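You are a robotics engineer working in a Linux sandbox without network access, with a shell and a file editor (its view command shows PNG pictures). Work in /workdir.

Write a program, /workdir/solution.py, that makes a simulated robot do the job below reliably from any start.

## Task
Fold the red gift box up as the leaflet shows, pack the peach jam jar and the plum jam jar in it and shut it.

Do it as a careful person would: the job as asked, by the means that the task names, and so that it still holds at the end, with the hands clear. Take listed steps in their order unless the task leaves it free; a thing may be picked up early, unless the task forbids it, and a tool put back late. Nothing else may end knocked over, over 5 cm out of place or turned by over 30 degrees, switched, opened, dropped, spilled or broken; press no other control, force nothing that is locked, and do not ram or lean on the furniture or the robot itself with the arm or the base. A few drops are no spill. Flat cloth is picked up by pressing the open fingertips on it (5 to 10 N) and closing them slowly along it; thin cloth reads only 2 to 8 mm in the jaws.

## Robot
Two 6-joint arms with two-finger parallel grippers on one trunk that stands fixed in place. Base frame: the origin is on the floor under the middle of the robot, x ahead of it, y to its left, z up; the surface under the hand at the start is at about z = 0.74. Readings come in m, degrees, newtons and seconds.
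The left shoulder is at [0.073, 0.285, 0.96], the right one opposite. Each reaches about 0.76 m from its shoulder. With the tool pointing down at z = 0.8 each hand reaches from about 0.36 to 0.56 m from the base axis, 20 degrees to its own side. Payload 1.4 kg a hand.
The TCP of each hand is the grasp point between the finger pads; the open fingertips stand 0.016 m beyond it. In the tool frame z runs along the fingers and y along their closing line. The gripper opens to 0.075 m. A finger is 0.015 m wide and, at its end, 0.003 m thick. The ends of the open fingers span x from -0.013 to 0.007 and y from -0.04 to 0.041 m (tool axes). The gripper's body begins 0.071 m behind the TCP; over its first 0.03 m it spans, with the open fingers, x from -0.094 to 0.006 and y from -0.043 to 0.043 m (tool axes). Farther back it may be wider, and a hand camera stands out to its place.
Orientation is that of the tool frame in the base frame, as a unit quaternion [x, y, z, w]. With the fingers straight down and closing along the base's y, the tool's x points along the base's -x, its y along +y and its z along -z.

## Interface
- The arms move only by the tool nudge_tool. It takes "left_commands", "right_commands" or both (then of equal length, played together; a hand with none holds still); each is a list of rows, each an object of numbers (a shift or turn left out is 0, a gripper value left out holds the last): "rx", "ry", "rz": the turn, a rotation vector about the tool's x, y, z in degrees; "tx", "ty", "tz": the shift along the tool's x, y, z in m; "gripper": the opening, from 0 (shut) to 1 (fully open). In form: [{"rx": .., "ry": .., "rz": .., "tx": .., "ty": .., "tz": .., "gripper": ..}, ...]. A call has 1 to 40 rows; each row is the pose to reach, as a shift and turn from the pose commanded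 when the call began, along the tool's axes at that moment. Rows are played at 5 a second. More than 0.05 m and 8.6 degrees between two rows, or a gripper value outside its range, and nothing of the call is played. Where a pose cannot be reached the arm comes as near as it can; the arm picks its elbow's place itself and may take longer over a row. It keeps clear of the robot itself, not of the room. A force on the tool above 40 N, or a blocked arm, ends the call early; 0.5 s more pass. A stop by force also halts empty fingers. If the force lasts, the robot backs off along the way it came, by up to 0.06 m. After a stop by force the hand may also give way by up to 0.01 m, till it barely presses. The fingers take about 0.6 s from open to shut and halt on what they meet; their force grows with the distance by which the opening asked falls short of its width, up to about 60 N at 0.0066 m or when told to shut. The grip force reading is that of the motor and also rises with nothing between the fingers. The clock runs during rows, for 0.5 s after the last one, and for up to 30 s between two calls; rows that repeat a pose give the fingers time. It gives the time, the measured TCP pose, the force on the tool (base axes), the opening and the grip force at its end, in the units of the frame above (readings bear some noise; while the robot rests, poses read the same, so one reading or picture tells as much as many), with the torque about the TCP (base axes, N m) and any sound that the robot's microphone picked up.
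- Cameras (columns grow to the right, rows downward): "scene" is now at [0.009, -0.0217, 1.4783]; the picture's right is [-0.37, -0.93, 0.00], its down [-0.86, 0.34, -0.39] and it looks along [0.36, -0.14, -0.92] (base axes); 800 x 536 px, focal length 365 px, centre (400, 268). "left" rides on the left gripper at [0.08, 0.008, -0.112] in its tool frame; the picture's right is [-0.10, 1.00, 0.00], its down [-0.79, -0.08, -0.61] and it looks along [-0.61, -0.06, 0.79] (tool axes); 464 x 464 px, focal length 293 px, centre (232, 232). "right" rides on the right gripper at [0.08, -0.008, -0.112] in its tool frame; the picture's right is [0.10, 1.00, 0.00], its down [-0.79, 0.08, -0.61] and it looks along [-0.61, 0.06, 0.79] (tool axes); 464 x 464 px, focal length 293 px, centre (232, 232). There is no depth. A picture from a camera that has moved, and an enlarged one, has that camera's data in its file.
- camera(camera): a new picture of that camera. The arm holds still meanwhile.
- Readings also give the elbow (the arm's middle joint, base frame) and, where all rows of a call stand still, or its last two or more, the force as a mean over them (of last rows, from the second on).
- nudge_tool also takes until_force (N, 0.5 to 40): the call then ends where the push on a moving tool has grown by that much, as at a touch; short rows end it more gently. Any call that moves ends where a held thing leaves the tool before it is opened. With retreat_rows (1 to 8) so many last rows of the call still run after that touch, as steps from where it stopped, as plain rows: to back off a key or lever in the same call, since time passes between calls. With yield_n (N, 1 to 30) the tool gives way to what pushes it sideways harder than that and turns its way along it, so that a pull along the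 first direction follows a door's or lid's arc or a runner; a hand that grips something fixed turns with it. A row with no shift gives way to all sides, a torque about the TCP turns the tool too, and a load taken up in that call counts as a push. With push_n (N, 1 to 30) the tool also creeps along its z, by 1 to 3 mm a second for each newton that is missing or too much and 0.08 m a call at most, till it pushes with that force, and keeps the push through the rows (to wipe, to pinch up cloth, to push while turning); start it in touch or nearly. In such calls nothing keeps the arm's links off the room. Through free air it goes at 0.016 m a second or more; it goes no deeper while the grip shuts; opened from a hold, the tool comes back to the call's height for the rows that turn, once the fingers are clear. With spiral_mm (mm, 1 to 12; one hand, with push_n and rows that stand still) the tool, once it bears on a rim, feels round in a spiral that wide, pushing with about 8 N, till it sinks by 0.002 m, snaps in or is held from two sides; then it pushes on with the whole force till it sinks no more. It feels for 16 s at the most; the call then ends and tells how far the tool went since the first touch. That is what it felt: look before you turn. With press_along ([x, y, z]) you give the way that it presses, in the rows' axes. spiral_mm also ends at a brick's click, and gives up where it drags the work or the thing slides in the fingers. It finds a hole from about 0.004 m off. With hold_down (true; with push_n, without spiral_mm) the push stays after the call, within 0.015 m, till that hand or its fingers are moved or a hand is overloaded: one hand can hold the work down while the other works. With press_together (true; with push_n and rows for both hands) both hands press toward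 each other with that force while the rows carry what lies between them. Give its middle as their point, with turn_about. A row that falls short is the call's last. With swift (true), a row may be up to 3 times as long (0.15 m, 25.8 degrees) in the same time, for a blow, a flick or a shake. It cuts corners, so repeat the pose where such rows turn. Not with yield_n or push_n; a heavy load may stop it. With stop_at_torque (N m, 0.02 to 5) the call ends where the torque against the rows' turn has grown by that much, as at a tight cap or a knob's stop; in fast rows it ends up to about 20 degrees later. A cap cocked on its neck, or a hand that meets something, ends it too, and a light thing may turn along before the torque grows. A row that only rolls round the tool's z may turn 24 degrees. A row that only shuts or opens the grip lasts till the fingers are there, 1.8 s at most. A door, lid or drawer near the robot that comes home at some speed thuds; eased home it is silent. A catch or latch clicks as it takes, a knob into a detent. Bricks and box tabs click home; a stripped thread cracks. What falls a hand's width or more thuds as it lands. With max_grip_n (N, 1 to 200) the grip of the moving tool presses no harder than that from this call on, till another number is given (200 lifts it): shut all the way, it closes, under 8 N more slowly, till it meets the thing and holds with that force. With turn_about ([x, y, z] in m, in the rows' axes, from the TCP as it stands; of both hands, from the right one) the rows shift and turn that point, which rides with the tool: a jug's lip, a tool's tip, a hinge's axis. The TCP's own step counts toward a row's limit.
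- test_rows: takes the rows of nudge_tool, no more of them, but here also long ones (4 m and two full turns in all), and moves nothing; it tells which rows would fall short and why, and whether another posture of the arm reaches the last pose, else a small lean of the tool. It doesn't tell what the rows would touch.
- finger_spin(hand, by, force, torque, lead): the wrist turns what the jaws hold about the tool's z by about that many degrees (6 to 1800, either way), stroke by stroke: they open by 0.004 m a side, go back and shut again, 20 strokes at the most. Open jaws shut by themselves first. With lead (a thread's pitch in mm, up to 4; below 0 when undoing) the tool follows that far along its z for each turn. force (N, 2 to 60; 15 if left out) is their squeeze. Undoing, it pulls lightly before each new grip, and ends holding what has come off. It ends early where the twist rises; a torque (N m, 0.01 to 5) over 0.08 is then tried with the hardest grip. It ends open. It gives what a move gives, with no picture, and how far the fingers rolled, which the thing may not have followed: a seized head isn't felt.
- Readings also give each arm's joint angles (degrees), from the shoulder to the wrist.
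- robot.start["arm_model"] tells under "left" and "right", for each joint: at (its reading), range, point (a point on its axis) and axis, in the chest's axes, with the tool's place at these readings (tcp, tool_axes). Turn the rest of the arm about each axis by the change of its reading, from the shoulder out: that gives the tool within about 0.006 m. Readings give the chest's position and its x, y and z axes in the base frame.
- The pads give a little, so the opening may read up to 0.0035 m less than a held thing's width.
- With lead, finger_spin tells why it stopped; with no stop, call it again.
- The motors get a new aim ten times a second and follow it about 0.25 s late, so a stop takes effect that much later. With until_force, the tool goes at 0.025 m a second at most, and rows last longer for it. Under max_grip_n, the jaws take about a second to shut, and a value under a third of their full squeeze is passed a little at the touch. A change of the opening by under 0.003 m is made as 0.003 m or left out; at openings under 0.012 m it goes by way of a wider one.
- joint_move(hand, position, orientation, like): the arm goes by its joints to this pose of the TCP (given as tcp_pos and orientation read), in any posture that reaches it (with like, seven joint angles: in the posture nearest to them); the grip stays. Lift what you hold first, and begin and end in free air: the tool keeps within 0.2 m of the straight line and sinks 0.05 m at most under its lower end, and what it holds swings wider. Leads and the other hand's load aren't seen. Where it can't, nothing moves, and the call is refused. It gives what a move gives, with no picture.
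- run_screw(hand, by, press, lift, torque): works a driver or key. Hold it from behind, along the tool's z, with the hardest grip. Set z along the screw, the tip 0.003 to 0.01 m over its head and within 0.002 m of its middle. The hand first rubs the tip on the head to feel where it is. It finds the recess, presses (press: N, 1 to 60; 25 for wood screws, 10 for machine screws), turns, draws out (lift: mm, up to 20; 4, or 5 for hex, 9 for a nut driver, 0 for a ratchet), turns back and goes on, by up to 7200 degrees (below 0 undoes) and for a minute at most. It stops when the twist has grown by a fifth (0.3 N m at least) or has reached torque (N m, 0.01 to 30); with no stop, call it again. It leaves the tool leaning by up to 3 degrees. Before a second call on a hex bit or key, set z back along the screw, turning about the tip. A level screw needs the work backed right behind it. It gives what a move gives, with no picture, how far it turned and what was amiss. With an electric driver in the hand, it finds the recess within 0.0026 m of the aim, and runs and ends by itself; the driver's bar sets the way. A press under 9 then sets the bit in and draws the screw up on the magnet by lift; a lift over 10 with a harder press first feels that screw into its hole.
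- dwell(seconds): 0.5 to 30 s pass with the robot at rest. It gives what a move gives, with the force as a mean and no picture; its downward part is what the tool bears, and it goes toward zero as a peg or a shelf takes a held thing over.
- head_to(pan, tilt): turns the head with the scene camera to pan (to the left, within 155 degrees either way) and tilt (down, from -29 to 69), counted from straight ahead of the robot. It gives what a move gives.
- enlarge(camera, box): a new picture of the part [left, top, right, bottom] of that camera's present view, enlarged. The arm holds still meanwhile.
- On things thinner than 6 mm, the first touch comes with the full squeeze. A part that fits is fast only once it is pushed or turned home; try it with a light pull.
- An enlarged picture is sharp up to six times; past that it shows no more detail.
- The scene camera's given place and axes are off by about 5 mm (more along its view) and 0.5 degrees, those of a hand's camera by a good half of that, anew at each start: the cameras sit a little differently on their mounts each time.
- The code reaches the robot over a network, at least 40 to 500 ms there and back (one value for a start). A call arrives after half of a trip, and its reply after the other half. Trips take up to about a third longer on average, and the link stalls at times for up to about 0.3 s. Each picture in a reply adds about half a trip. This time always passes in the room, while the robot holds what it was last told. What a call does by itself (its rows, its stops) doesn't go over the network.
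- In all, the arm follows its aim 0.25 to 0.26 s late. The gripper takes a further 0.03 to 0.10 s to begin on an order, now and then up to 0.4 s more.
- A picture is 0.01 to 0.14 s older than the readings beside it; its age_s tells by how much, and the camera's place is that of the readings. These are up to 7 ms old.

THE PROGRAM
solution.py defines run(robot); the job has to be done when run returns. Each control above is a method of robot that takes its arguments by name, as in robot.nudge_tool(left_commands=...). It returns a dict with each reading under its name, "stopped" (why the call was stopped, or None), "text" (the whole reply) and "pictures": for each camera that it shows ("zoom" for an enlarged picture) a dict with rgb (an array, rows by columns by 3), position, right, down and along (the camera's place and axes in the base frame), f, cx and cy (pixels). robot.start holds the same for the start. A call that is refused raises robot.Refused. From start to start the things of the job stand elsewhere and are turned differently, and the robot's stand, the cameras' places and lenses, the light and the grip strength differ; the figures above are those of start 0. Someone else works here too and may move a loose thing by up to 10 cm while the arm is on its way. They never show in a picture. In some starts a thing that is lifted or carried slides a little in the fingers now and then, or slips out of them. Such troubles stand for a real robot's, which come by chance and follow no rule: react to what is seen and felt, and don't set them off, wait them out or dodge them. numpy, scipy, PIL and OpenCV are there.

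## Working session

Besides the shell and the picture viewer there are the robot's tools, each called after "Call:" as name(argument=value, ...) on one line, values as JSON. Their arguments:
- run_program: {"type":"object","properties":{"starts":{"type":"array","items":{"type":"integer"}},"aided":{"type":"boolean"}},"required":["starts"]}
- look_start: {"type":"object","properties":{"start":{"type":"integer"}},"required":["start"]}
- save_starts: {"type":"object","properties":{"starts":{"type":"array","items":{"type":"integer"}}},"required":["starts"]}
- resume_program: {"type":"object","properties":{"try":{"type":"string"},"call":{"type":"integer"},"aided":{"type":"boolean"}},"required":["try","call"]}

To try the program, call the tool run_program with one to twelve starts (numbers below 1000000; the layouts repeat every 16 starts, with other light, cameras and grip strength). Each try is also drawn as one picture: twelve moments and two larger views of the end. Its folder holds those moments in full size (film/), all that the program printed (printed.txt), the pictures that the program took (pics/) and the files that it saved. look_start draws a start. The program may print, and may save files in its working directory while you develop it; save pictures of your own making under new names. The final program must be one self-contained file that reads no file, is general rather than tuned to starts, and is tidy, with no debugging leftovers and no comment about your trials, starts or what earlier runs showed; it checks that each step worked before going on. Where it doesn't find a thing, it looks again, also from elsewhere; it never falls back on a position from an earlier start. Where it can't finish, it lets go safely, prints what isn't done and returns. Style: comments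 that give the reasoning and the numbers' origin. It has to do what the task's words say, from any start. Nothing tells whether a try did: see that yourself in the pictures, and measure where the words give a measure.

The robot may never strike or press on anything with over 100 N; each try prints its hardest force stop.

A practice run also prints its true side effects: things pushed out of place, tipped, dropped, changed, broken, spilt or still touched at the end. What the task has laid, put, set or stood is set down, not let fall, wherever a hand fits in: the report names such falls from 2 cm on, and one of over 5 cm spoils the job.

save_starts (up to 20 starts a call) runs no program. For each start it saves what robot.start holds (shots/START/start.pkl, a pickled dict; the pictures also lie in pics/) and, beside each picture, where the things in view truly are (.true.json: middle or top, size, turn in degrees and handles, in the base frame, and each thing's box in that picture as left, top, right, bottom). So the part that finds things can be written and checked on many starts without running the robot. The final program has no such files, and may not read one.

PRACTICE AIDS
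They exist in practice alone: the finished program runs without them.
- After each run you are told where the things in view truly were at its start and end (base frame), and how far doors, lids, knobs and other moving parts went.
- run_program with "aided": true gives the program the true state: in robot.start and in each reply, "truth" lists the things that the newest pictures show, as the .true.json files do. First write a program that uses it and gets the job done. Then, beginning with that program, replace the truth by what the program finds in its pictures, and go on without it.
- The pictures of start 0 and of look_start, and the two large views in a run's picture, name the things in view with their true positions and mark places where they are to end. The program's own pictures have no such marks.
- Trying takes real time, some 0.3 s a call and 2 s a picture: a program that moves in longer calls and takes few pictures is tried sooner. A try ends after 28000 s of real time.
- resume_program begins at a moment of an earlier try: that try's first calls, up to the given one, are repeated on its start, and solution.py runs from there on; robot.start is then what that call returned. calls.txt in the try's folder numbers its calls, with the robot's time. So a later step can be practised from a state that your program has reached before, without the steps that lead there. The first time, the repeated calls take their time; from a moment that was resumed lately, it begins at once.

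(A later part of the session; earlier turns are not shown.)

```bash
cd /workdir; cut -c1-220 runs/036_start2/log.txt; echo; cut -c1-220 runs/036_start13/log.txt
```

```text
cal 2 /workdir/runs/036_start2
resync left [-0.2  1.1  1.4] 4.0
resync right [ 0.5 -0.1  0.1] 4.8
FIT ('right', 16, 32)
span 0.5 r t17/32 tip [101.4  83.6  17.9] err [-3.7  0.9 -1.2] F [ 0.5 -1.  17.6] w49 | bearR=32 | box [-11.  -2.] -93.0 0
brace l t32/57 tip [-31.4  89.    8.3] err [-1.4  1.   2.4] F [-0.9 -1.7 10.7] w40 | bearR=8 | box [0. 0.] -93.0 0
FIT (0,)
flat r t41/79 tip [58.9 86.9  6.3] err [ 5.9  1.9 -2.8] F [0.4 0.2 5.4] w0 | bearR=172 | box [0. 0.] -93.0 0
rest r t44/87 tip [111.3  83.1  91.1] err [-0.2 -1.9 -4.2] F [ 0.6 -2.3 -0.6] w0 | bearR=92 | box [0. 0.] -93.0 0
FIT ('left', 24, 26)
span 1.0 l t65/124 tip [-104.2   82.8   18.4] err [5.3 1.  1.1] F [-0.3 -0.2 18.2] w49 | bearL=27 bearR=92 | box [4. 0.] -93.0 0
brace r t80/149 tip [31.1 87.7  6.5] err [ 1.1 -0.3  0.6] F [-0.9  0.8  9.5] w40 | bearL=6 bearR=92 | box [0. 0.] -93.0 0
FIT (0,)
flat l t89/170 tip [-60.3  83.4   3.3] err [-7.3 -1.6 -5.8] F [-1.2  0.7  5.1] w0 | bearL=7 bearR=92 | box [0. 0.] -93.0 0
rest l t92/178 tip [-112.7   82.8   91.5] err [-1.2 -2.2 -3.8] F [-0.  -1.   0.2] w0 | bearL=7 bearR=92 | box [0. 0.] -93.0 0
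FIT ('right', 0, 32)
span 0.1 r t108/201 tip [108.  -87.6  18. ] err [-3.2 -1.6  0.5] F [ 0.6 -1.4 18. ] w49 | bearL=7 bearR=92 | box [-6.  1.] -95.0 0
FIT ('right', 0, 32)
span 0.0 r t125/228 tip [106.9 -87.4  18.8] err [ 1.2 -0.7  1.2] F [-0.2 -1.1 19. ] w48 | bearL=7 bearR=92 | box [-6.  1.] -97.0 0
FIT ('right', 0, 32)
span 0.0 r t141/254 tip [112.5 -87.4  18.7] err [ 2.2 -1.   1.1] F [ 1.6 -1.  18.2] w48 | bearL=7 bearR=92 | box [-3.  1.] -97.0 0
brace l t156/274 tip [-29.4 -86.4   9.2] err [0.6 1.6 3.3] F [-1.7 -1.6 15.3] w40 | bearL=7 bearR=92 | box [0. 0.] -97.0 0
FIT (0,)
flat r t165/294 tip [ 61.3 -86.7   3.7] err [ 8.2 -1.7 -5.4] F [1.4 0.4 5.6] w0 | bearL=7 bearR=92 | box [0. 0.] -97.0 0
rest r t168/303 tip [112.2 -87.4  93.1] err [ 0.7 -2.4 -2.1] F [ 0.8 -0.2 -1.3] w0 | bearL=7 bearR=92 | box [0. 0.] -97.0 0
FIT ('left', 0, 32)
span 3.5 l t186/332 tip [-106.2  -87.5   19.7] err [ 1.6 -1.6  2.1] F [-1.9 -1.2 19.5] w49 | bearL=7 bearR=92 fearL=34 | box [3. 1.] -96.0 0
brace r t200/353 tip [ 29.3 -87.1   7.9] err [-0.7  0.9  1.9] F [ 0.  -0.4 12.2] w40 | bearL=7 bearR=92 fearL=11 | box [0. 0.] -96.0 0
FIT (0,)
flat l t209/380 tip [-58.  -84.2   8. ] err [-5.   0.8 -1.1] F [-0.5 -0.1  7.5] w0 | bearL=7 bearR=92 fearL=172 | box [0. 0.] -96.0 0
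rest l t212/389 tip [-111.7  -86.9   92.4] err [-0.2 -1.9 -2.8] F [-0.3  0.6 -1.4] w0 | bearL=7 bearR=92 fearL=92 | box [0. 0.] -96.0 0
FIT (8,)
span 0.0 l t230/416 tip [-182.9   -2.5   25.7] err [ 2.7 -1.  -0.1] F [-1.6 -0.6 17.9] w62 | bearL=7 bearR=92 fearL=92 innerL=1 topL=-1 | box [9. 2.] -96.0 0
inner l t236/426 tip [-503.4 -197.7  213.6] err [-0.3  0.  -1.4] F [0.1 0.4 0.4] w0 | bearR=92 | box [0. 0.] -96.0 0
FIT (0,)
span 0.1 r t246/444 tip [183.1  -1.8  24.8] err [-0.4 -0.5 -0.2] F [ 1.6 -1.8 16.3] w62 | bearL=7 bearR=92 fearL=91 | box [-14.   2.] -96.0 0
inner r t252/455 tip [447.1 -99.4 216.1] err [1.2 1.5 1.1] F [1.5 2.7 0.8] w0 | bearR=92 | box [0. 0.] -96.0 0
FIT (16, 42)
pinched 55.7 r t263/471 tip [88.1 82.6 22.1] err [-0.9 -0.2  1.9] F [-1.3  0.5 -0.8] w2 | bearL=7 bearR=89 | box [-6. -1.] -96.0 0
rigid 14 r t265/476 tip [86.4 77.1 29.5] err [-2.6 -0.1  3.3] F [ 0.  -0.1  7.6] w2 | back=13 bearL=6 bearR=88 | box [-6. -1.] -96.0 0
rigid 26 r t266/481 tip [87.3 71.7 34.6] err [-1.7 -0.2  4.8] F [-1.6  0.7  6.9] w2 | back=25 bearL=6 bearR=89 fearL=92 | box [-6. -1.] -96.0 0
spin 45 22.1 r t268/491 tip [82.1 64.4 36.2] err [-6.9  7.7  6. ] F [-1.1  2.7 11.5] w2 | back=24 bearL=6 bearR=88 fearL=92 | box [ -6. -10.] -96.0 0
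spin 69 22.9 r t270/499 tip [82.  53.4 35.3] err [-7.  15.7 12.2] F [-0.1  5.  12.8] w2 | back=25 bearL=6 bearR=88 fearL=92 | box [ -7. -18.] -96.0 0
spin 94 23.7 r t271/504 tip [81.9 50.6 34.3] err [-7.1 27.1 25.6] F [ 1.8  4.5 15.5] w2 | back=27 bearL=6 bearR=88 fearL=96 | box [ -7. -18.] -96.0 0
  TEXT ['stopped in row 1 (left hand): the arm was blocked; the commanded pose is now the measured one']

cal 13 /workdir/runs/036_start13
resync left [ 1.4  0.6 -1.2] 4.5
resync right [ 0.9 -0.  -0.8] 5.4
FIT ('right', 24, 32)
span 0.1 r t20/37 tip [100.3  82.2  20.1] err [-6.  -0.2  0.3] F [ 1.2 -2.  19.1] w49 | bearR=32 | box [-8. -1.] -83.0 0
brace l t36/61 tip [-33.   90.4   9.4] err [-3.   2.4  3.5] F [-0.8  0.8 11.3] w40 | bearR=10 | box [0. 0.] -83.0 0
FIT (0,)
flat r t46/87 tip [58.5 87.3  6.6] err [ 5.5  2.3 -2.5] F [ 0.4 -0.3  5.8] w0 | bearR=172 | box [0. 0.] -83.0 0
rest r t49/97 tip [112.1  83.3  90.7] err [ 0.6 -1.7 -4.6] F [ 0.4  1.7 -0.7] w0 | bearR=93 | box [0. 0.] -83.0 0
FIT ('left', 8, 32)
span 0.1 l t66/126 tip [-109.1   87.1   24.4] err [-1.   2.6  6. ] F [-3.  -0.9 19.7] w48 | bearR=93 | box [ 6. -1.] -84.0 0
FIT ('left', 8, 32)
span 0.0 l t84/154 tip [-111.5   86.2   23.5] err [1.  2.  5.2] F [ 0.8  1.3 19.4] w48 | bearR=93 | box [-1.  0.] -83.0 0
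FIT ('left', 8, 32)
span 0.0 l t102/181 tip [-111.5   86.4   23.9] err [-0.2  1.4  5.6] F [-1.9 -0.2 19.5] w48 | bearR=93 | box [-1.  1.] -83.0 0
brace r t118/207 tip [31.5 87.3  8.2] err [ 1.5 -0.7  2.3] F [ 0.4 -2.  11.5] w40 | bearR=92 | box [0. 0.] -83.0 0
FIT (0,)
flat l t127/231 tip [-58.5  84.4   5.7] err [-5.5 -0.6 -3.4] F [ 0.2 -0.3  5.8] w0 | bearR=92 | box [0. 0.] -83.0 0
rest l t130/239 tip [-112.6   85.6   90.9] err [-1.1  0.6 -4.4] F [ 0.5  1.  -0.3] w0 | bearR=92 | box [0. 0.] -83.0 0
FIT ('left', 0, 32)
span 3.7 l t150/270 tip [111.2 -82.7  22.6] err [0.8 0.8 5. ] F [-1.6 -0.8 22.4] w50 | bearR=92 fearR=35 | box [-1.  0.] -84.0 0
brace l t165/290 tip [-31.4 -88.1   8.2] err [-1.4 -0.1  2.3] F [-1.5  0.1 14.9] w40 | bearR=92 fearR=12 | box [0. 0.] -84.0 0
FIT (0,)
flat r t174/314 tip [ 59.4 -85.4   7.3] err [ 6.3 -0.4 -1.8] F [ 3.1 -0.9  8. ] w0 | bearR=92 fearR=172 | box [0. 0.] -84.0 0
rest r t178/323 tip [112.6 -84.7  92.7] err [ 1.1  0.3 -2.6] F [-0.3 -1.5 -1.4] w0 | bearR=92 fearR=92 | box [0. 0.] -84.0 0
FIT ('left', 0, 32)
span 0.7 l t195/351 tip [-107.2  -85.4   23.6] err [0.  0.3 6.1] F [-1.  -0.1 20.3] w49 | bearR=92 fearL=34 fearR=92 | box [4. 1.] -83.0 0
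brace r t210/373 tip [ 29.  -87.1  10.2] err [-1.   0.9  4.3] F [ 1.1 -0.6 12.4] w40 | bearR=92 fearL=8 fearR=89 | box [0. 0.] -83.0 0
FIT (0,)
flat l t219/396 tip [-59.1 -84.5   8.3] err [-6.   0.5 -0.8] F [-1.2 -0.2  6.7] w0 | bearR=92 fearL=172 fearR=89 | box [0. 0.] -83.0 0
rest l t222/405 tip [-113.   -85.9   92.9] err [-1.5 -0.9 -2.4] F [-1.1 -0.8 -0.6] w0 | bearR=92 fearL=92 fearR=89 | box [0. 0.] -83.0 0
FIT (0,)
span 0.1 l t240/432 tip [-185.8   -0.6   29.8] err [-0.4  0.4  4.8] F [ 0.1 -1.3 20.4] w61 | bearR=92 fearL=92 fearR=89 | box [7. 1.] -82.0 0
inner l t246/443 tip [-428.5  -64.3  215.1] err [-2.   3.   0.1] F [-1.8  2.3  0.6] w0 | fearL=92 | box [0. 0.] -82.0 0
FIT (8,)
span 0.0 r t257/465 tip [183.4  -5.7  25.3] err [-2.  -3.5 -0.5] F [ 0.5 -1.4 17.6] w62 | bearR=92 fearL=92 fearR=89 | box [-10.   1.] -83.0 0
inner r t264/475 tip [ 519.8 -191.5  215.1] err [ 2.2 -1.   0.1] F [1.7 1.2 0.4] w0 | fearL=92 | box [0. 0.] -83.0 0
FIT (16, 42)
pinched 47.0 r t275/491 tip [87.6 82.7 18.3] err [-1.4 -0.1 -1.9] F [-1.2  0.6 -0.2] w2 | bearR=89 | box [-5.  1.] -83.0 0
rigid 14 r t277/498 tip [85.4 77.9 26. ] err [-3.6  0.6 -0.3] F [-1.4  2.5  4. ] w2 | back=14 bearR=88 fearL=91 | box [-5.  1.] -83.0 0
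rigid 26 r t278/503 tip [85.3 72.  30.7] err [-3.7  0.2  0.8] F [-0.3  1.2  5.8] w2 | back=25 bearR=88 fearL=92 | box [-5.  1.] -84.0 0
spin 45 24.3 r t281/512 tip [83.2 59.9 32.6] err [-5.8  3.2  2.4] F [-0.1  4.  10.9] w2 | back=24 bearR=88 fearL=92 | box [ -4. -14.] -84.0 0
spin 69 23.5 r t282/520 tip [82.7 50.5 32.3] err [-6.3 12.8  9.2] F [-0.4  4.4 12.6] w2 | back=25 bearR=88 fearL=92 | box [ -4. -22.] -85.0 0
  TEXT ['stopped in row 4 (right hand): the arm was blocked; the commanded pose is now the measured one']
```

View /workdir/runs/036_start2/film.png

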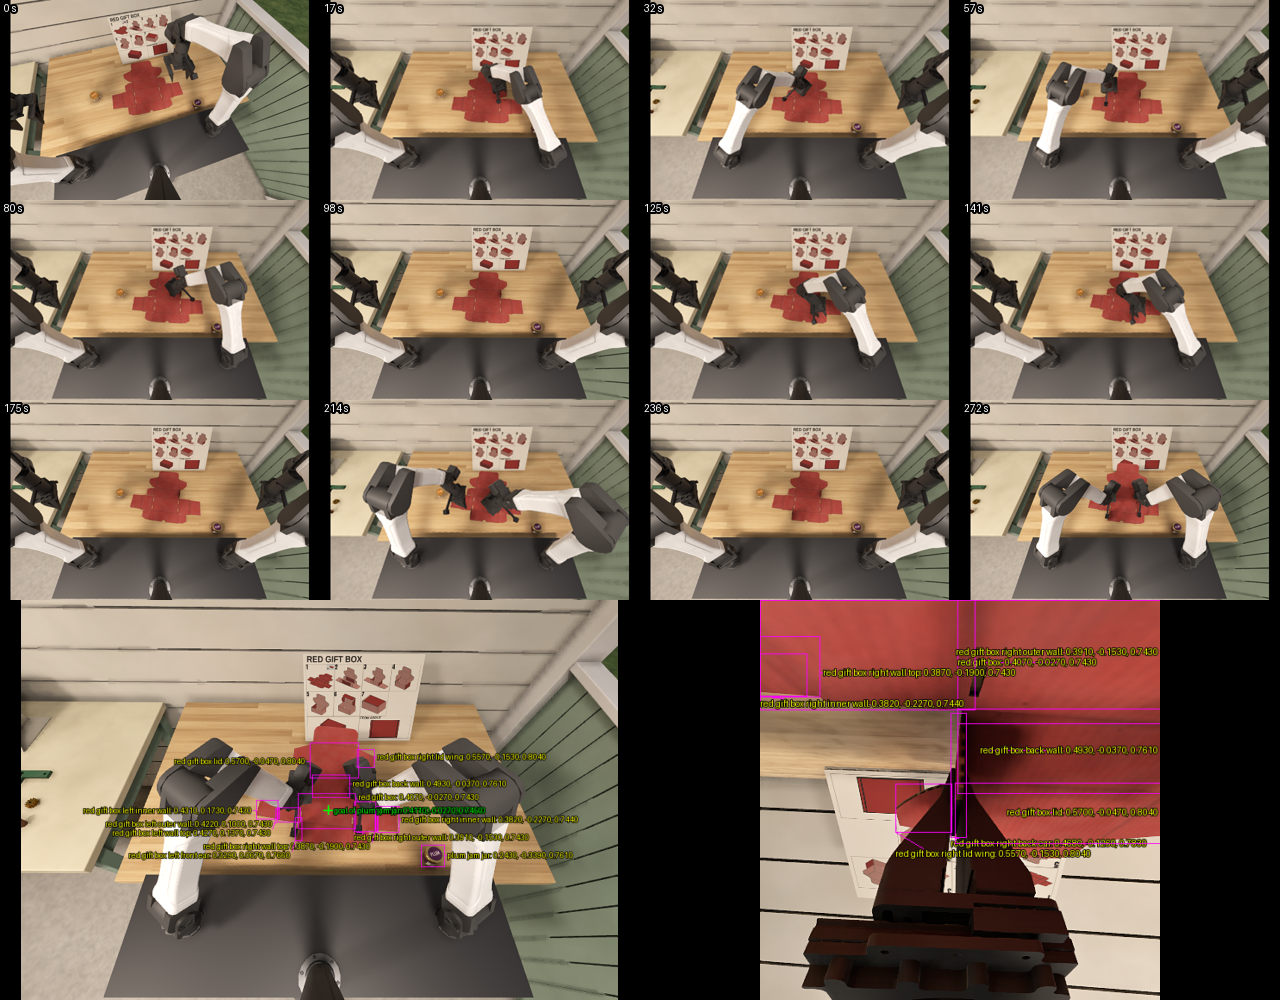

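```bash
cd /workdir
cat dev/e10.py; cat dev/e13.py; cat dev/e14.py; ls runs; ls runs/033_start2
```

```text
def run(robot):
    b=Bot(robot); b.begin(); U,V=b.U,b.V
    n,m,s='right','left',1
    b.hold(m,20*s,46,turn(V,-32*s)@frame(-Z,x=-V),16)
    b.look(); b.box(); H=b.B(20*s,-56.5,1.5); th0=b.ang['front'] if not DRY else 10
    def at(th,al,F=0,gap=0,deep=11,C=0):
        e=-V*cosd(th)+Z*sind(th); nrm=np.cross(-U,e); al=np.interp(th,(100,170),(al,0)); R=turn(U,al)@turn(V,lean*s)@frame(-Z,x=U*s)
        f=V*sind(al)-Z*cosd(al); fn=V*cosd(al)+Z*sind(al); E=H+e*68-nrm*1.5
        p=E+f*deep-fn*(4+gap) if al<90-th else E-e*deep-nrm*(gap+3*abs(nrm@fn))
        p[2]=max(p[2],741+5.5*abs(R[2,0])+3*abs(R[2,1]))
        return Pose(p,R,0,nrm*F-e*C)
    for al,lean in ((32,36),(29,30),(26,25),(20,25)):
        if feasible(b,n,[at(th0,al,0,16,4).but(Z*50),at(th0,al,0,16,4),at(40,al,2),at(70,al,2)]): break
    log('alpha',al,lean)
    w=at(th0,al,0,14,4); b.reach(n,w.but(Z*25),70); b.go(n,[w],step=5); b.show(n,'down')
    b.go(n,[at(th0,al,0,0,7)],step=3); b.show(n,'under')
    for a0,a1 in ((th0+3,35),(35,60),(60,90)):
        b.go(n,[at(th,al,2+th/50,C=max(0,3-th/20)) for th in np.arange(a0,a1+1,3)]); b.show(n,f'{a1}')
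    for th in range(100,171,10):
        if not DRY and b.ang['front']<60: return
        b.go(n,[at(th-5,al,5),at(th,al,5)]); b.show(n,f'arc {th}')
        if th in(120,150,170): b.zoom(b.B(0,-50,20),130)
    for F in (8,12): b.go(n,[at(170,al,F)]); b.show(n,f'F {F}')
    b.go(n,[at(th,al) for th in range(160,59,-8)]); b.show(n,'back')
    b.go(n,[b.a[n].aim.but(Z*60)]); b.look(); b.show(n,'rest')
def run(robot):
    import re
    b=Bot(robot); b.park(); out=[]; rng=np.random.default_rng(1); n='right'; a=b.a[n]
    for i in range(150):
        for k in range(200):
            R=turn(Y,-rng.uniform(-25,60))@turn(X,rng.uniform(-45,70))@turn(Z,rng.uniform(-20,110))@DOWN
            y=rng.uniform(-350,80); z=rng.choice([745,780,830,900])
            W=[Pose([x,y,z],R) for x in np.arange(400,130,-10.)]
            ok=[margin(n,w.p,w.R)>3 for w in W]; m=ok.index(False) if False in ok else len(ok)
            if m>17: break
        W=W[:m]; pre=a.swing(W[0]); pre=pre[::max(1,len(pre)//10+1)]
        try: t=robot.test_rows(right_commands=a.enc([(w,(w.p,w.R)) for w in pre+W]))['text']
        except Exception as e: t=str(e)
        out.append((len(pre),[(w.p,w.R) for w in W],t))
        if i<4: log(len(pre),t[:600])
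    pickle.dump(out,open('data.pkl','wb'))

P=[(p,) for p in (0,8,-8,16,-16,24,32)]
def run(robot):
    b=Bot(robot); b.begin()
    b.fit(lambda n,p,t:span(b,n,b.B(-90,-85,1.5),-b.U,52,hand(b,0,p),t,d=16),[(n,p,t) for t in (30,22) for n in SIDE for p, in P])
    b.park(); b.look(); b.box()
    brace(b,'right',30,-88); b.box(); b.fit(lambda p:flatten(b,'left',b.B(-90,-85,1.5),-b.U,52,b.ang.get('fearL',18),p),P); off(b,'right'); b.park(); b.look(); b.box()
    for n in SIDE:
        s=SIDE[n]; b.fit(lambda p:span(b,n,b.B(168.1*s,0,1.5),b.U*s,65.5,hand(b,0,p),40,d=6),P); b.park(n); b.look(); b.box(); b.show(n,'inner')
    brace(b,'right',55,-20,14); b.box()
    def front(p0,p1):
        at=crank(b,'left',-1,30,35,p0,p1,'front'); b.zoom(b.B(-60,-30,30),120)
        b.go('left',[at(94,40)]*2,max_grip_n=200); b.go('left',[at(94,40,60)])
    b.fit(front,[(20,-15),(20,-5),(20,5),(10,0),(10,10)]); off(b,'right'); b.park(); b.look(); b.box(); b.show('left','end')
    brace(b,'right',55,10,14); b.box()
    def back(p0,p1):
        at=crank(b,'left',1,25,38,p0,p1,'back'); b.zoom(b.B(-60,30,30),120)
        b.go('left',[at(94,40)]*2,max_grip_n=200); b.go('left',[at(94,40,60)])
    b.fit(back,[(0,45),(10,45),(20,45)]); off(b,'right'); b.park(); b.look(); b.box(); b.show('left','end')
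002_start1
003_start2
004_start2
005_start2
006_start2
007_start2
008_start2
009_start10
009_start13
009_start2
010_start2
011_start2
012_start2
013_start2
014_start2
015_start2
016_start2
017_start2
018_start2
019_start2
020_start2
021_start2
022_start2
023_start2
024_start2
025_start2
026_start2
027_start2
028_start2
029_start2
030_start2
031_start13
031_start2
032_start2
033_start2
034_start2
035_start13
035_start2
036_start13
036_start2
calls.txt
film
film.png
log.txt
pics
printed.txt
solution.py
```

```bash
cd /workdir; cat dev/e15.py; for r in 031_start2 031_start13 033_start2; do echo == $r; cut -c1-170 runs/$r/log.txt | head -40; done; grep -n "def crease\|def lift\|def edge" -A14 runs/031_start2/solution.py | head -60
```

```text
P=[(p,) for p in (0,8,-8,16,-16,24,32)]
def shot(b,n):
    if DRY: return
    s=SIDE[n]; r=b.r.enlarge(camera=n,box=[92,232-10,372,232+110]); b.up(r)
def span2(b,n,H,o,r,R0,name,top=24,N=18,grip=8,d=9,t0=-3,ramp=0):
    ax=np.cross(o,Z); a=b.a[n]; sy=np.sign(R0[:,1]@o); w=r+d; low=Z*5.5*abs(R0[2,0])
    def at(P,side,t,g,F=0,w=w,share=1):
        R=turn(ax,t)@R0; y=R[:,1]*sy
        return Pose(P-y*side*(w/2+3*(side<0))+low,R,g,-Z*F,(0,sy*side*w/2*share,0))
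    E=H+o*r-Z*1.5
    b.reach(n,at(E+o*6+Z*20,1,-6,w),60)
    b.go(n,[at(E+o*6+Z*2,1,-6,w),at(E+o*6-Z,1,-6,w,1.),at(E-o*14-Z,1,-6,w,1.)],step=6)
    for i in range(3):
        short=(a.p+a.R[:,1]*sy*w/2-E)@o+2
        if short<1: break
        b.go(n,[a.aim.but(-o*(short+2))],step=4)
    b.show(n,'dragged')
    E=a.p+a.R[:,1]*sy*w/2-low; E[2]=740; A=E-o*(w+3)+Z*3
    b.go(n,[at(A,-1,t0,w,3,share=0),at(A,-1,t0,w,N,share=.6)],step=8); shot(b,n)
    b.go(n,[at(A,-1,t0,0,N,share=.6)]*4,max_grip_n=grip); shot(b,n); out=[]
    for k,t in enumerate(np.arange(0,top+1,4)):
        if not DRY: out.append('%.0f/%.1f/%.1f/%.1f'%(b.ang[name],a.width,b.last[n+'_grip_force'],np.degrees(np.arcsin(a.R[2,1]*sy))))
        b.go(n,[at(A,-1,t,0,N,w if DRY else a.width)],deg=4,max_grip_n=grip+k*ramp)
        if k==2: shot(b,n)
        if not DRY and a.width<w-14: break
    if not DRY: log(name,n,(d,t0,grip,ramp,N),' '.join(out),'%.0f'%b.ang[name])
    b.go(n,[a.aim.but(g=75)]*2,max_grip_n=200); b.go(n,[a.aim.but(F=(0,0,0)),a.aim.but(-a.aim.R[:,2]*40,F=(0,0,0))],step=20)
def run(robot):
    b=Bot(robot); b.begin(); alt=b.cb[1]>0
    for k,s,name,prm in ((-1,-1,'fearL',(9,-3,8,0)),(-1,1,'fearR',(9,-5,4,.5)),(1,1,'bearR',(16,-5,8,1)),(1,-1,'bearL',(9,-5,12,1))):
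        d,t0,grip,ramp=prm
        if alt: d,t0,grip,ramp={'fearL':(9,-5,4,.5),'fearR':(16,-3,8,1),'bearR':(9,-3,4,.5),'bearL':(9,-5,8,1)}[name]
        try: b.fit(lambda n,p,t:span2(b,n,b.B(90*s,85*k,1.5),b.U*s,52,hand(b,0,p),name,t,18,grip,d,t0,ramp),[(n,p,t) for t in (24,16) for p, in P for n in SIDE])
        except RuntimeError as e: log(e)
        b.park(); b.look(); b.box()
== 031_start2
cal 2 /workdir/runs/031_start2
resync left [-0.2  1.1  1.4] 4.0
resync right [ 0.5 -0.1  0.1] 4.8
brace l t16/18 tip [-30.3  88.6   8.1] err [-0.3  0.6  2.2] F [-0.4 -2.2 11.6] w40 |  | box [0. 0.] -94.0 0
table r t21/29 tip [154.   82.9  -0.5] err [ 1.  -2.1  0.4] F [ 0.3 -2.7  2.4] w0 |  | box [0. 0.] -94.0 0
lifted r t27/41 tip [133.9  81.5  32.8] err [ 10.5  -3.5 -11.2] F [3.1 1.7 0.5] w0 | bearR=37 | box [-1. -0.] -94.0 0
back r t30/47 tip [149.7  86.1   1. ] err [-0.3  1.1  3.4] F [-1.3 -0.1 -0.7] w0 | bearR=13 | box [-1. -0.] -94.0 0
flat r t35/57 tip [58.8 84.5  7.6] err [ 5.7 -0.5 -0.9] F [1.7 1.  6.4] w0 | bearR=172 | box [-1. -0.] -94.0 0
rest r t38/65 tip [111.7  83.4  91.2] err [ 0.2 -1.6 -3.5] F [ 0.8 -0.  -1.3] w0 | bearR=93 | box [-1. -0.] -94.0 0
done r t45/73 tip [ 419.6 -107.6  213.1] err [-0.   1.4 -1.9] F [0.6 0.2 0.1] w0 | bearR=93 | box [0. 0.] -94.0 0
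brace r t53/80 tip [30.5 88.8  6.2] err [0.5 0.8 0.3] F [-0.6 -0.3 10.5] w40 | bearR=93 | box [0. 0.] -94.0 0
table l t59/98 tip [-155.4   85.3    1.1] err [-2.3  0.3  2. ] F [0.4 1.4 3.5] w0 | bearR=93 | box [0. 0.] -94.0 0
lifted l t65/110 tip [-111.2   77.1   35. ] err [ 12.2  -7.9 -10.6] F [-0.6 -2.  -0.5] w0 | bearL=3 bearR=93 | box [0. 0.] -94.0 0
back l t68/114 tip [-149.    87.7    2.9] err [1.  2.7 3.7] F [ 0.6  0.7 -0.2] w0 | bearL=3 bearR=93 | box [0. 0.] -94.0 0
table l t72/125 tip [-154.5   83.8    0.5] err [-1.4 -1.2  1.4] F [-0.1 -0.9  2.4] w0 | bearL=3 bearR=93 | box [0. 0.] -94.0 0
lifted l t78/138 tip [-131.1   83.6   33. ] err [ -7.6  -1.4 -12. ] F [-3.6 -1.7  0.7] w0 | bearL=40 bearR=93 | box [0. 0.] -94.0 0
back l t81/145 tip [-149.4   86.7    2.1] err [0.6 1.7 3.5] F [-0.1  1.2  0.3] w0 | bearL=15 bearR=93 | box [0. 0.] -94.0 0
flat l t86/158 tip [-57.3  86.3   8.7] err [-4.2  1.3 -0.8] F [-0.1  1.5  4.2] w0 | bearL=172 bearR=93 | box [0. 0.] -94.0 0
rest l t90/167 tip [-111.8   83.6   92.5] err [-0.3 -1.4 -3.2] F [-0.2 -0.8 -0.8] w0 | bearL=93 bearR=93 | box [0. 0.] -94.0 0
done l t96/175 tip [-518.3 -172.5  212.7] err [-0.2  2.1 -2.3] F [-0.3  0.1  0.3] w0 | bearR=93 | box [0. 0.] -94.0 0
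brace l t103/183 tip [-28.7 -87.4   9.6] err [1.3 0.6 3.7] F [-0.6  0.6 12.7] w40 | bearL=93 bearR=93 | box [0. 0.] -94.0 0
table r t108/191 tip [152.4 -86.4   1.4] err [-0.6 -1.4  2.2] F [-0.4 -0.8  3.9] w0 | bearL=93 bearR=93 | box [0. 0.] -94.0 0
lifted r t114/202 tip [114.8 -88.5  41.7] err [-8.7 -3.5 -4.1] F [ 0.1 -0.7  0.1] w0 | bearL=93 bearR=93 fearR=9 | box [0. 0.] -94.0 0
back r t116/206 tip [148.9 -83.4   1.6] err [-1.   1.6  2.2] F [1.9 1.8 2.9] w0 | bearL=93 bearR=93 fearR=9 | box [0. 0.] -94.0 0
table r t120/214 tip [152.5 -84.3   1.1] err [-0.6  0.7  2. ] F [ 0.2 -0.6  4.7] w0 | bearL=93 bearR=93 fearR=9 | box [0. 0.] -94.0 0
lifted r t126/227 tip [119.8 -86.9  40.4] err [-3.6 -1.9 -5.3] F [ 1.   0.5 -0.3] w0 | bearL=93 bearR=93 fearR=62 | box [0. 0.] -94.0 0
back r t129/232 tip [150.2 -83.9   1.2] err [0.2 1.1 2. ] F [ 1.7 -1.5  4.9] w0 | bearL=93 bearR=93 fearR=28 | box [0. 0.] -94.0 0
flat r t134/242 tip [ 58.1 -86.4   8.9] err [ 5.1 -1.4 -1.2] F [ 2.2 -0.8  7.8] w0 | bearL=93 bearR=93 fearR=172 | box [0. 0.] -94.0 0
rest r t137/249 tip [110.2 -87.1  94.1] err [-1.3 -2.1 -2.2] F [-0.3 -0.3 -1.8] w0 | bearL=93 bearR=93 fearR=92 | box [0. 0.] -94.0 0
done r t144/260 tip [ 418.2 -108.4  215. ] err [-1.5  0.6 -0. ] F [-0.5 -0.3 -0.7] w0 | bearR=93 fearR=92 | box [0. 0.] -94.0 0
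brace r t151/273 tip [ 29.5 -88.3   7.7] err [-0.5 -0.3  1.8] F [ 0.1 -2.5 12.4] w40 | bearL=93 bearR=93 fearR=92 | box [0. 0.] -94.0 0
table l t156/285 tip [-153.6  -85.7    2. ] err [-0.5 -0.7  2.9] F [ 0.6 -0.9  6.3] w0 | bearL=93 bearR=93 fearR=92 | box [0. 0.] -94.0 0
lifted l t162/302 tip [-113.7  -88.9   40.4] err [ 9.7 -3.9 -6.1] F [-0.3 -0.6 -0.6] w0 | bearL=93 bearR=93 fearR=92 | box [0. 0.] -94.0 0
back l t165/306 tip [-150.   -84.3    1.8] err [-0.1  0.7  1.7] F [-0.1  0.2  0.9] w0 | bearL=93 bearR=93 fearR=92 | box [0. 0.] -94.0 0
table l t169/317 tip [-154.1  -85.2    1.7] err [-1.1 -0.2  2.6] F [-0.4 -0.4  6.3] w0 | bearL=93 bearR=93 fearR=92 | box [0. 0.] -94.0 0
lifted l t175/330 tip [-113.5  -89.1   40.7] err [ 9.9 -4.1 -5.5] F [-1.6 -0.8 -1.1] w0 | bearL=93 bearR=93 fearR=92 | box [0. 0.] -94.0 0
back l t178/336 tip [-150.2  -84.     1.9] err [-0.2  1.   2.1] F [-0.5 -0.1 -0.3] w0 | bearL=93 bearR=93 fearR=92 | box [0. 0.] -94.0 0
done l t185/347 tip [-516.  -175.   212.9] err [ 1.1  0.5 -2.1] F [ 0.4  0.4 -0.2] w0 | bearR=93 fearR=92 | box [0. 0.] -94.0 0
== 031_start13
cal 13 /workdir/runs/031_start13
resync left [ 0.5  0.3 -0.5] 4.5
resync right [ 0.3 -0.1 -0.4] 5.4
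brace l t14/18 tip [-31.   89.2   9.2] err [-1.   1.2  3.3] F [-0.7 -0.2 12. ] w40 |  | box [0. 0.] -83.0 0
table r t20/29 tip [154.1  84.4   0.4] err [ 1.1 -0.6  1.3] F [0.2 0.3 3.2] w0 |  | box [0. 0.] -83.0 0
lifted r t27/43 tip [109.9  76.9  33.3] err [-13.5  -8.1 -11.6] F [ 0.3 -1.2 -0.2] w0 |  | box [0. 0.] -83.0 0
back r t30/48 tip [150.7  87.    1. ] err [0.7 2.  2.5] F [ 0.4 -1.4  0.9] w0 |  | box [0. 0.] -83.0 0
table r t34/56 tip [153.7  84.1   0.3] err [ 0.7 -0.9  1.2] F [ 0.1 -0.4  2.1] w0 |  | box [0. 0.] -83.0 0
lifted r t41/71 tip [110.6  75.5  31.9] err [-12.8  -9.5 -12.8] F [ 0.2  0.2 -0.1] w0 | bearR=7 | box [0. 0.] -83.0 0
back r t44/75 tip [148.4  85.    0.7] err [-1.6 -0.   2.3] F [0.5 1.3 0. ] w0 | bearR=7 | box [0. 0.] -83.0 0
done r t49/82 tip [ 511.9 -187.1  212.7] err [-2.1 -0.  -2.3] F [1.2 1.8 0.3] w0 |  | box [0. 0.] -83.0 0
brace r t58/97 tip [30.7 87.9  8.2] err [ 0.7 -0.1  2.3] F [ 0.2 -1.1 10.5] w40 | bearR=7 | box [0. 0.] -83.0 0
table l t64/106 tip [-153.4   84.7    2.3] err [-0.3 -0.3  3.2] F [0.7 0.9 4.6] w0 | bearR=7 | box [0. 0.] -83.0 0
lifted l t70/120 tip [-113.4   77.9   36.7] err [ 10.   -7.1 -10.1] F [-0.6 -0.6  0.5] w0 | bearL=4 bearR=7 | box [0. 0.] -83.0 0
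back l t73/127 tip [-149.6   86.6    2.1] err [0.4 1.6 1.7] F [1.1 1.  0. ] w0 | bearL=4 bearR=7 | box [0. 0.] -83.0 0
table l t77/136 tip [-153.8   85.3    2.3] err [-0.8  0.3  3.2] F [-0.4 -1.3  3.8] w0 | bearL=4 bearR=7 | box [0. 0.] -83.0 0
lifted l t84/152 tip [-125.4   82.3   38. ] err [-2.  -2.7 -8.8] F [-2.7  0.6  0.5] w0 | bearL=46 bearR=7 | box [0. 0.] -83.0 0
back l t86/157 tip [-149.    88.2    3.6] err [1.  3.2 3.2] F [ 0.1 -1.1  0.5] w0 | bearL=20 bearR=7 | box [0. 0.] -83.0 0
flat l t92/169 tip [-56.1  85.5   9.8] err [-3.1  0.5 -1.5] F [-0.5 -0.4  5.7] w0 | bearL=172 bearR=7 | box [0. 0.] -83.0 0
rest l t95/176 tip [-111.6   84.1   94.5] err [-0.1 -0.9 -2.9] F [-0.5 -1.1 -0.8] w0 | bearL=92 bearR=7 | box [0. 0.] -83.0 0
done l t102/184 tip [-417.7  -72.3  212.4] err [ 1.3  1.2 -2.6] F [-0.6  0.3 -0.4] w0 | bearL=92 | box [0. 0.] -83.0 0
brace l t110/197 tip [-31.9 -87.1   8.2] err [-1.9  0.9  2.3] F [-0.8 -0.7 13.9] w40 | bearL=92 bearR=7 | box [0. 0.] -83.0 0
table r t115/206 tip [151.4 -84.7   2. ] err [-1.6  0.3  2.9] F [-0.3 -0.2  4.7] w0 | bearL=92 bearR=7 | box [0. 0.] -83.0 0
lifted r t121/218 tip [112.7 -88.6  42.4] err [-10.7  -3.6  -4.1] F [-0.7 -0.7  0.5] w0 | bearL=92 bearR=7 | box [0. 0.] -83.0 0
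back r t124/223 tip [149.8 -84.4   3.1] err [-0.1  0.6  3. ] F [ 0.1 -0.8  1. ] w0 | bearL=92 bearR=7 | box [0. 0.] -83.0 0
table r t128/232 tip [153.8 -85.1   2. ] err [ 0.7 -0.1  2.8] F [-0.3  0.   4.4] w0 | bearL=92 bearR=7 | box [0. 0.] -83.0 0
lifted r t134/247 tip [113.4 -88.4  40.4] err [-10.   -3.4  -6.1] F [-0.8 -1.4 -1. ] w0 | bearL=92 bearR=7 fearR=2 | box [0. 0.] -83.0 0
back r t137/253 tip [149.5 -83.9   2.5] err [-0.5  1.1  2.5] F [-0.4  0.6 -0.6] w0 | bearL=92 bearR=7 fearR=2 | box [0. 0.] -83.0 0
done r t144/262 tip [ 513.6 -186.7  213. ] err [-0.3  1.3 -2. ] F [-0.   0.7 -0.3] w0 | bearL=92 | box [0. 0.] -83.0 0
brace r t152/276 tip [ 27.8 -88.2   9.9] err [-2.2 -0.2  4. ] F [ 0.1 -0.8 12.9] w40 | bearL=92 bearR=7 fearR=2 | box [0. 0.] -83.0 0
table l t157/287 tip [-151.7  -84.4    3.5] err [1.4 0.6 4.4] F [0.7 0.6 3.5] w0 | bearL=92 bearR=7 fearR=2 | box [0. 0.] -83.0 0
lifted l t163/302 tip [-112.1  -84.8   47.3] err [11.4  0.2 -0.3] F [ 0.6  1.4 -1.2] w0 | bearL=92 bearR=7 fearR=2 | box [0. 0.] -83.0 0
  TEXT ["left hand out of reach, approached as far as the arm can: row 8 (row 8: the arm would meet the robot's body; short by 0.005 m and 3.0 degrees)"]
== 033_start2
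cal 2 /workdir/runs/033_start2
resync left [-0.3 -0.6 -0.5] 186.3
resync right [ 0.2 -0.1  0.2] 187.0
FIT ('left', 8, 30)
dragged l t195/399 tip [-112.6  -86.4    3.9] err [-13.4  -1.4   0.5] F [-3.1  0.2  4.1] w70 | bearL=93 bearR=93 fearR=92 | box [0. 0.] -94.0 0
pressed l t198/405 tip [-113.7  -83.     4.1] err [-1.2  3.3  1.5] F [ 2.   0.2 17.9] w69 | bearL=93 bearR=93 fearR=92 | box [0. 0.] -94.0 0
gripped 4.7 l t200/408 tip [-113.   -83.5    4. ] err [-0.5  2.9  1.4] F [ 0.4  0.5 17.5] w65 | bearL=93 bearR=93 fearR=92 | box [-1. -0.] -94.0 0
t 0 8.8 l t201/411 tip [-109.9  -84.5    5.8] err [0.1 1.8 1.2] F [-0.6 -0.6 16.4] w60 | bearL=93 bearR=93 fearL=1 fearR=92 | box [-2. -0.] -94.0 0
t 7 0.0 l t203/416 tip [-104.1  -84.     8.4] err [ 2.9  2.3 -0.4] F [-0.4 -0.5 14.9] w39 | bearL=93 bearR=93 fearR=92 | box [-4. -0.] -94.0 0
off l t207/426 tip [-105.7  -92.    45.2] err [-3.8 -0.1 -2.9] F [ 0.9  0.6 -1.2] w75 | bearL=93 bearR=93 fearR=92 | box [-3. -1.] -94.0 0
brace r t219/444 tip [ 29.3 -88.    7.8] err [-0.7 -0.   1.9] F [ 0.6 -2.3 14.1] w40 | bearL=93 bearR=93 fearR=92 | box [0. 0.] -94.0 0
FIT (0,)
flat l t228/468 tip [-59.1 -87.    4.3] err [-6.  -2.  -4.8] F [-0.6 -0.8  4.1] w0 | bearL=93 bearR=93 fearR=92 | box [0. 0.] -94.0 0
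rest l t231/477 tip [-113.1  -86.4   93.7] err [-1.6 -1.4 -1.6] F [ 0.3 -1.  -1.2] w0 | bearL=93 bearR=93 fearR=92 | box [0. 0.] -94.0 0
FIT (16,)
dragged l t245/495 tip [-202.4   -1.5    3.9] err [-12.4  -1.5  -0.3] F [-2.4 -0.3  2.5] w72 | bearL=93 bearR=93 fearR=92 | box [0. 0.] -94.0 0
pressed l t248/500 tip [-203.     1.2    4.5] err [-0.7  3.1  1.8] F [ 2.2  0.8 16.2] w71 | bearL=93 bearR=93 fearR=92 | box [0. 0.] -94.0 0
gripped 3.9 l t250/504 tip [-203.2    0.8    4.4] err [-1.   2.7  1.8] F [ 0.6  1.3 13.3] w64 | bearL=93 bearR=93 fearR=92 | box [-2. -0.] -94.0 0
t 0 4.0 l t251/507 tip [-201.1   -0.4    5.6] err [-2.4  1.5  1. ] F [-1.6 -0.3 17. ] w64 | bearL=93 bearR=93 fearR=92 innerL=2 | box [-2. -0.] -94.0 0
t 10 11.1 l t252/511 tip [-200.4   -0.4   11.5] err [-2.2  1.5  0.8] F [-1.9  0.1 14.7] w62 | bearL=93 bearR=93 fearR=92 innerL=12 | box [-2. -0.] -94.0 0
t 20 8.1 l t253/515 tip [-198.1   -1.2   17. ] err [-2.4  0.6  0.7] F [-1.3 -1.1 17.1] w62 | bearL=93 bearR=93 fearR=92 innerL=21 | box [-2. -0.] -94.0 0
t 30 7.9 l t254/519 tip [-195.    -2.2   22.5] err [-2.2 -0.3  0.9] F [-2.  -0.2 16.4] w62 | bearL=93 bearR=93 fearR=92 innerL=31 | box [-2. -0.] -94.0 0
t 40 15.7 l t256/521 tip [-191.3   -3.2   27.4] err [-1.9 -1.3  1.1] F [-1.2  0.4 16.7] w61 | bearL=93 bearR=93 fearR=92 innerL=41 | box [-2. -0.] -94.0 0
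off l t260/528 tip [-167.4  -12.8   53.2] err [-2.7  0.1 -2.6] F [-1.6 -1.7 -0.3] w75 | bearL=93 bearR=93 fearR=92 innerL=13 | box [0. 0.] -94.0 0
inner l t264/534 tip [-514.7 -172.5  214.7] err [-0.7  2.8 -0.3] F [-1.2  1.9  0.8] w0 | bearR=93 fearR=92 innerL=13 | box [0. 0.] -94.0 0
FIT (0,)
dragged r t271/542 tip [197.1  -0.4   2.5] err [ 7.  -0.4 -0.2] F [1.7 0.2 2.1] w71 | bearL=93 bearR=93 fearR=91 | box [-3. -0.] -94.0 0
pressed r t273/546 tip [199.8   1.    1. ] err [2.9 1.4 0.4] F [-2.5  0.8 17.1] w71 | bearL=93 bearR=93 fearR=91 | box [-3. -0.] -94.0 0
gripped 10.3 r t274/549 tip [199.9   1.    1. ] err [2.9 1.3 0.4] F [ 0.2  0.5 15.6] w70 | bearL=93 bearR=93 fearR=91 | box [-3. -0.] -94.0 0
t 0 9.6 r t275/551 tip [198.1   0.6   2.2] err [ 2.   0.9 -0.3] F [ 1.6  0.5 15.7] w69 | bearL=93 bearR=93 fearR=91 innerR=2 | box [-3. -0.] -94.0 0
t 10 7.8 r t276/553 tip [197.3   0.4   9.1] err [ 2.   0.7 -0.1] F [ 2.9 -0.7 15.9] w69 | bearL=93 bearR=93 fearR=91 innerR=9 topR=4 | box [-3. -0.] -94.0 0
t 20 8.0 r t278/556 tip [196.4  -0.2  15.6] err [2.9 0.1 0.2] F [ 0.5 -0.3 15.6] w66 | bearL=93 bearR=93 fearR=91 innerR=16 topR=7 | box [-3. -0.] -94.0 0
t 30 16.0 r t280/559 tip [193.8  -0.1  21. ] err [4.3 0.2 0.3] F [ 0.6  1.3 15.2] w62 | bearL=93 bearR=93 fearR=91 innerR=31 topR=1 | box [-4.  1.] -94.0 0
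t 40 15.0 r t281/562 tip [190.2  -1.   26.2] err [ 6.1 -0.7  1.9] F [ 1.6 -0.2 13.5] w62 | bearL=93 bearR=93 fearR=91 innerR=41 topR=1 | box [-4.  1.] -94.0 0
off r t285/570 tip [160.1  -0.2  54.3] err [ 1.7  0.1 -0.6] F [ 1.6 -1.5  0.7] w75 | bearL=93 bearR=93 fearR=91 innerR=15 | box [-6.  1.] -94.0 0
inner r t289/575 tip [ 430.3 -109.7  213.2] err [ 0.5  0.6 -1.8] F [-1.  -1.5 -1.4] w0 | bearR=93 fearR=91 innerL=13 innerR=15 | box [0. 0.] -94.0 0
brace r t297/589 tip [ 19.7 -19.2   7.6] err [-0.3  0.8  1.6] F [ 1.5  0.7 15.8] w40 | bearL=93 bearR=93 fearR=91 innerR=15 | box [0. 0.] -94.0 0
176:def lift(b,n,H,o,r,x,th0=0,top=45,comp=5,tilt=(0,0),name=None,brace=0,pad=False):
177-    """edge lift; H hinge point (mid card), o outward, r flap length"""
178-    ax=np.cross(o,Z); R0=x; a=b.a[n]; m='left' if n=='right' else 'right'; h=b.a[m].aim
179-    def at(th,d=0,F=(0,0),low=0):
180-        e=o*cosd(th)+Z*sind(th); nrm=np.cross(ax,e); R=turn(ax,-np.interp(th,(th0,top),tilt))@R0; back=R[:,1]*np.sign(R[:,1]@o)
181-        return Pose(H+e*(r+d)-nrm*1.5+back*(-37.5 if pad else 3)-R[:,0]*5.5*np.clip(-R0[2,0]*5,-1,1)+np.cross(back,ax)*low,R,75*pad,F[0]*-e+F[1]*nrm)
182-    def both(ws,k=1,**kw):
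183-        p=a.aim; W=[]
184-        for w in ws:
185-            W+=[p.towards(w,(i+1)/k) for i in range(k)]; p=w
186-        b.move(**{n:W,m:[h.but(F=h.F-o*(w.F@o)*brace) for w in W] if brace else None},step=45,deg=8)
187-    if th0<3:
188-        b.reach(n,at(0,6).but(Z*15),60); b.touch(n,at(0,6)); H=H+Z*(a.p[2]-at(0,6).p[2])
189-        both([at(0,0,(2,-2)),at(0,0,(comp,-2)),at(0,0,(comp,0))],4); low=0
190-    else:
--
241:def crease(b,n,H,o,r,name):
242-    ax=np.cross(o,Z); a=b.a[n]; R0=frame(-Z,x=-b.V)
243-    def at(th,lean=5,deep=0,gap=0,C=0,down=0):
244-        R=turn(ax,-lean)@turn(b.U,12)@R0; f=turn(ax,-lean)@-Z; fn=np.cross(ax,f)
245-        e=o*cosd(th)+Z*sind(th); nrm=np.cross(ax,e); E=H+e*r-nrm*1.5
246-        p=E+f*deep+fn*(3+deep*.1+gap) if th<90-lean else E-e*deep-nrm*(gap+3*abs(nrm@fn))
247-        return Pose(p-f*1.1,R,0,-e*C-Z*down)
248-    w=at(0,gap=8); b.reach(n,w.but(Z*25),90); b.go(n,[w.but(Z*6),w.but(Z*2),w.but(-Z*1,F=-Z*2)],step=6); b.show(n,'table')
249-    H=H+Z*np.clip(a.p[2]-w.p[2],-3,3)
250-    b.go(n,[at(0,gap=8,down=2),at(0,C=2,down=2),at(0,C=6,down=2),at(0,C=5)]+[at(th,C=5) for th in np.arange(4,57,4)],step=5); b.show(n,'lifted')
251-    b.go(n,[at(56),at(50,gap=22),at(22,30,14,16)],step=12); b.show(n,'back')
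252-    if not DRY and b.ang[name]<10: return False
253-    b.go(n,[at(22,30,14)]+[at(th,30,16) for th in np.arange(30,171,10)]+[at(174,30,14,down=6)]*2,step=10); b.show(n,'flat')
254-    b.go(n,[at(th,30,14,4) for th in np.arange(170,69,-20)]); b.go(n,[a.aim.but(Z*60)],step=30); b.show(n,'rest')
255-    return True
```

```bash
cd /workdir; cut -c1-170 runs/029_start2/log.txt; tail -28 runs/029_start2/solution.py | head -8; ls runs/029_start2/pics
```

```text
resync left [-0.1  0.3  0.2] 88.3
resync right [0.5 0.7 0.5] 89.1
touch l t98 tip [18.5 45.9  3.4] err [-1.5 -0.1  2.4] F [-1.2 -1.   2.2] w0 | front=10 | box [0. 0.] -92.0 0
hold l t102 tip [18.8 49.9  5.9] err [0.3 4.  2.6] F [ 0.5  0.7 16.5] w0 | front=10 | box [0. 0.] -92.0 0
alpha 32 36
down r t108 tip [  21.8 -137.     5.3] err [ 1.8 -0.1 -0. ] F [-0.3  0.4  0.7] w0 | front=10 | box [0. 0.] -92.0 0
under r t110 tip [  21.5 -126.4    4.5] err [ 1.5 -2.9 -0.8] F [ 0.8 -1.2  2.2] w0 | front=10 | box [0. 0.] -92.0 0
35 r t112 tip [  24.5 -122.6   18.6] err [  4.5 -11.   -7.7] F [ 0.6 -4.8  1.1] w0 | front=23 | box [0. 0.] -92.0 0
60 r t115 tip [  22.9 -103.6   38.2] err [  2.9 -13.9  -9.9] F [ 1.3 -6.4 -1.3] w0 | back=2 front=38 | box [-2. 10.] -92.0 1
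90 r t118 tip [ 22.7 -58.9  58.7] err [2.7 1.7 0.2] F [ 0.4 -3.3 -1.7] w0 | front=86 | box [-2. 10.] -92.0 0
arc 100 r t118 tip [ 23.2 -47.3  58.3] err [3.2 2.9 0. ] F [ 0.1 -4.3 -0.9] w0 | front=98 | box [-2. 10.] -92.0 0
CLEARANCE 29 cmd 71 row 1 2
arc 110 r t120 tip [ 23.1 -37.8  56.3] err [3.1 2.5 0.1] F [-0.3 -4.5  0.9] w0 | front=108 | box [-2. 10.] -92.0 0
CLEARANCE 26 cmd 63 row 2 2
arc 120 r t120 tip [ 23.  -27.7  52.7] err [3.  3.1 0.2] F [-0.4 -2.9  0.1] w0 | front=119 | box [-2. 10.] -92.0 0
CLEARANCE 24 cmd 55 row 2 2
arc 130 r t122 tip [ 22.4 -18.7  47.8] err [2.4 3.5 0.7] F [-0.  -2.7  0.6] w0 | front=129 | box [-2. 10.] -92.0 0
CLEARANCE 19 cmd 48 row 2 2
arc 140 r t122 tip [ 22.6 -12.6  43.1] err [2.6 2.  2.8] F [ 0.6 -4.3  3.4] w0 | fearL=-3 fearR=-3 front=136 | box [-2. 10.] -92.0 0
CLEARANCE 15 cmd 43 row 2 2
arc 150 r t123 tip [21.9 -8.3 39.2] err [1.9 0.1 7. ] F [ 2.2 -5.2  9.3] w0 | fearL=-13 fearR=-13 front=142 | box [-2. 10.] -92.0 0
CLEARANCE 13 cmd 38 row 2 2
arc 160 r t124 tip [19.8 -5.5 36.3] err [-0.2 -1.8 13.1] F [ 2.7 -5.2 10. ] w0 | fearL=-23 fearR=-23 front=145 | box [-2. 10.] -92.0 0
CLEARANCE -3 cmd 34 row 2 2
arc 170 r t126 tip [16.4 -4.1 33.3] err [-3.6 -3.4 19.9] F [ 4.  -4.  13.4] w0 | fearL=-32 fearR=-32 front=148 | box [-2. 10.] -92.0 0
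CLEARANCE -3 cmd 35 row 1 1
F 8 r t126 tip [15.7 -4.5 29.4] err [-4.3 -3.8 16. ] F [ 0.7 -3.6 12.7] w0 | fearL=-46 fearR=-46 front=152 | box [-2. 10.] -92.0 0
CLEARANCE -3 cmd 39 row 1 1
F 12 r t127 tip [15.5 -2.5 22.9] err [-4.5 -1.8  9.5] F [ 0.7 -2.5 14.6] w0 | fearL=-72 fearR=-72 front=160 | box [-2. 10.] -92.0 0
CLEARANCE 3 cmd 34 row 3 15
back r t131 tip [ 20.5 -84.9  50.5] err [ 0.5  0.6 -0.3] F [-0.3 -0.2  0.8] w0 | fearL=-34 fearR=-34 front=88 | box [-2. 10.] -92.0 0
rest r t132 tip [ 19.9 -85.8 109.1] err [-0.1 -0.3 -1.7] F [ 0.   0.  -1.2] w0 | fearL=-34 fearR=-34 front=88 | box [-2. 10.] -92.0 0
    if min(margin(n,w.p,w.R) for w in W)<6: return False
    if DRY: return True
    return 'every row' in b.r.test_rows(**{n+'_commands':b.a[n].enc([(w,b.a[n].command(w)) for w in W])})['text']
def run(robot):
    b=Bot(robot); b.begin(); U,V=b.U,b.V
    n,m,s='right','left',1
    b.hold(m,20*s,46,turn(V,-32*s)@frame(-Z,x=-V),16)
    b.look(); b.box(); H=b.B(20*s,-56.5,1.5); th0=b.ang['front'] if not DRY else 10
070_scene.json
070_scene.png
077_scene.json
077_scene.png
090_zoom.json
090_zoom.png
095_zoom.json
095_zoom.png
098_zoom.json
098_zoom.png
104_scene.json
104_scene.png
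```

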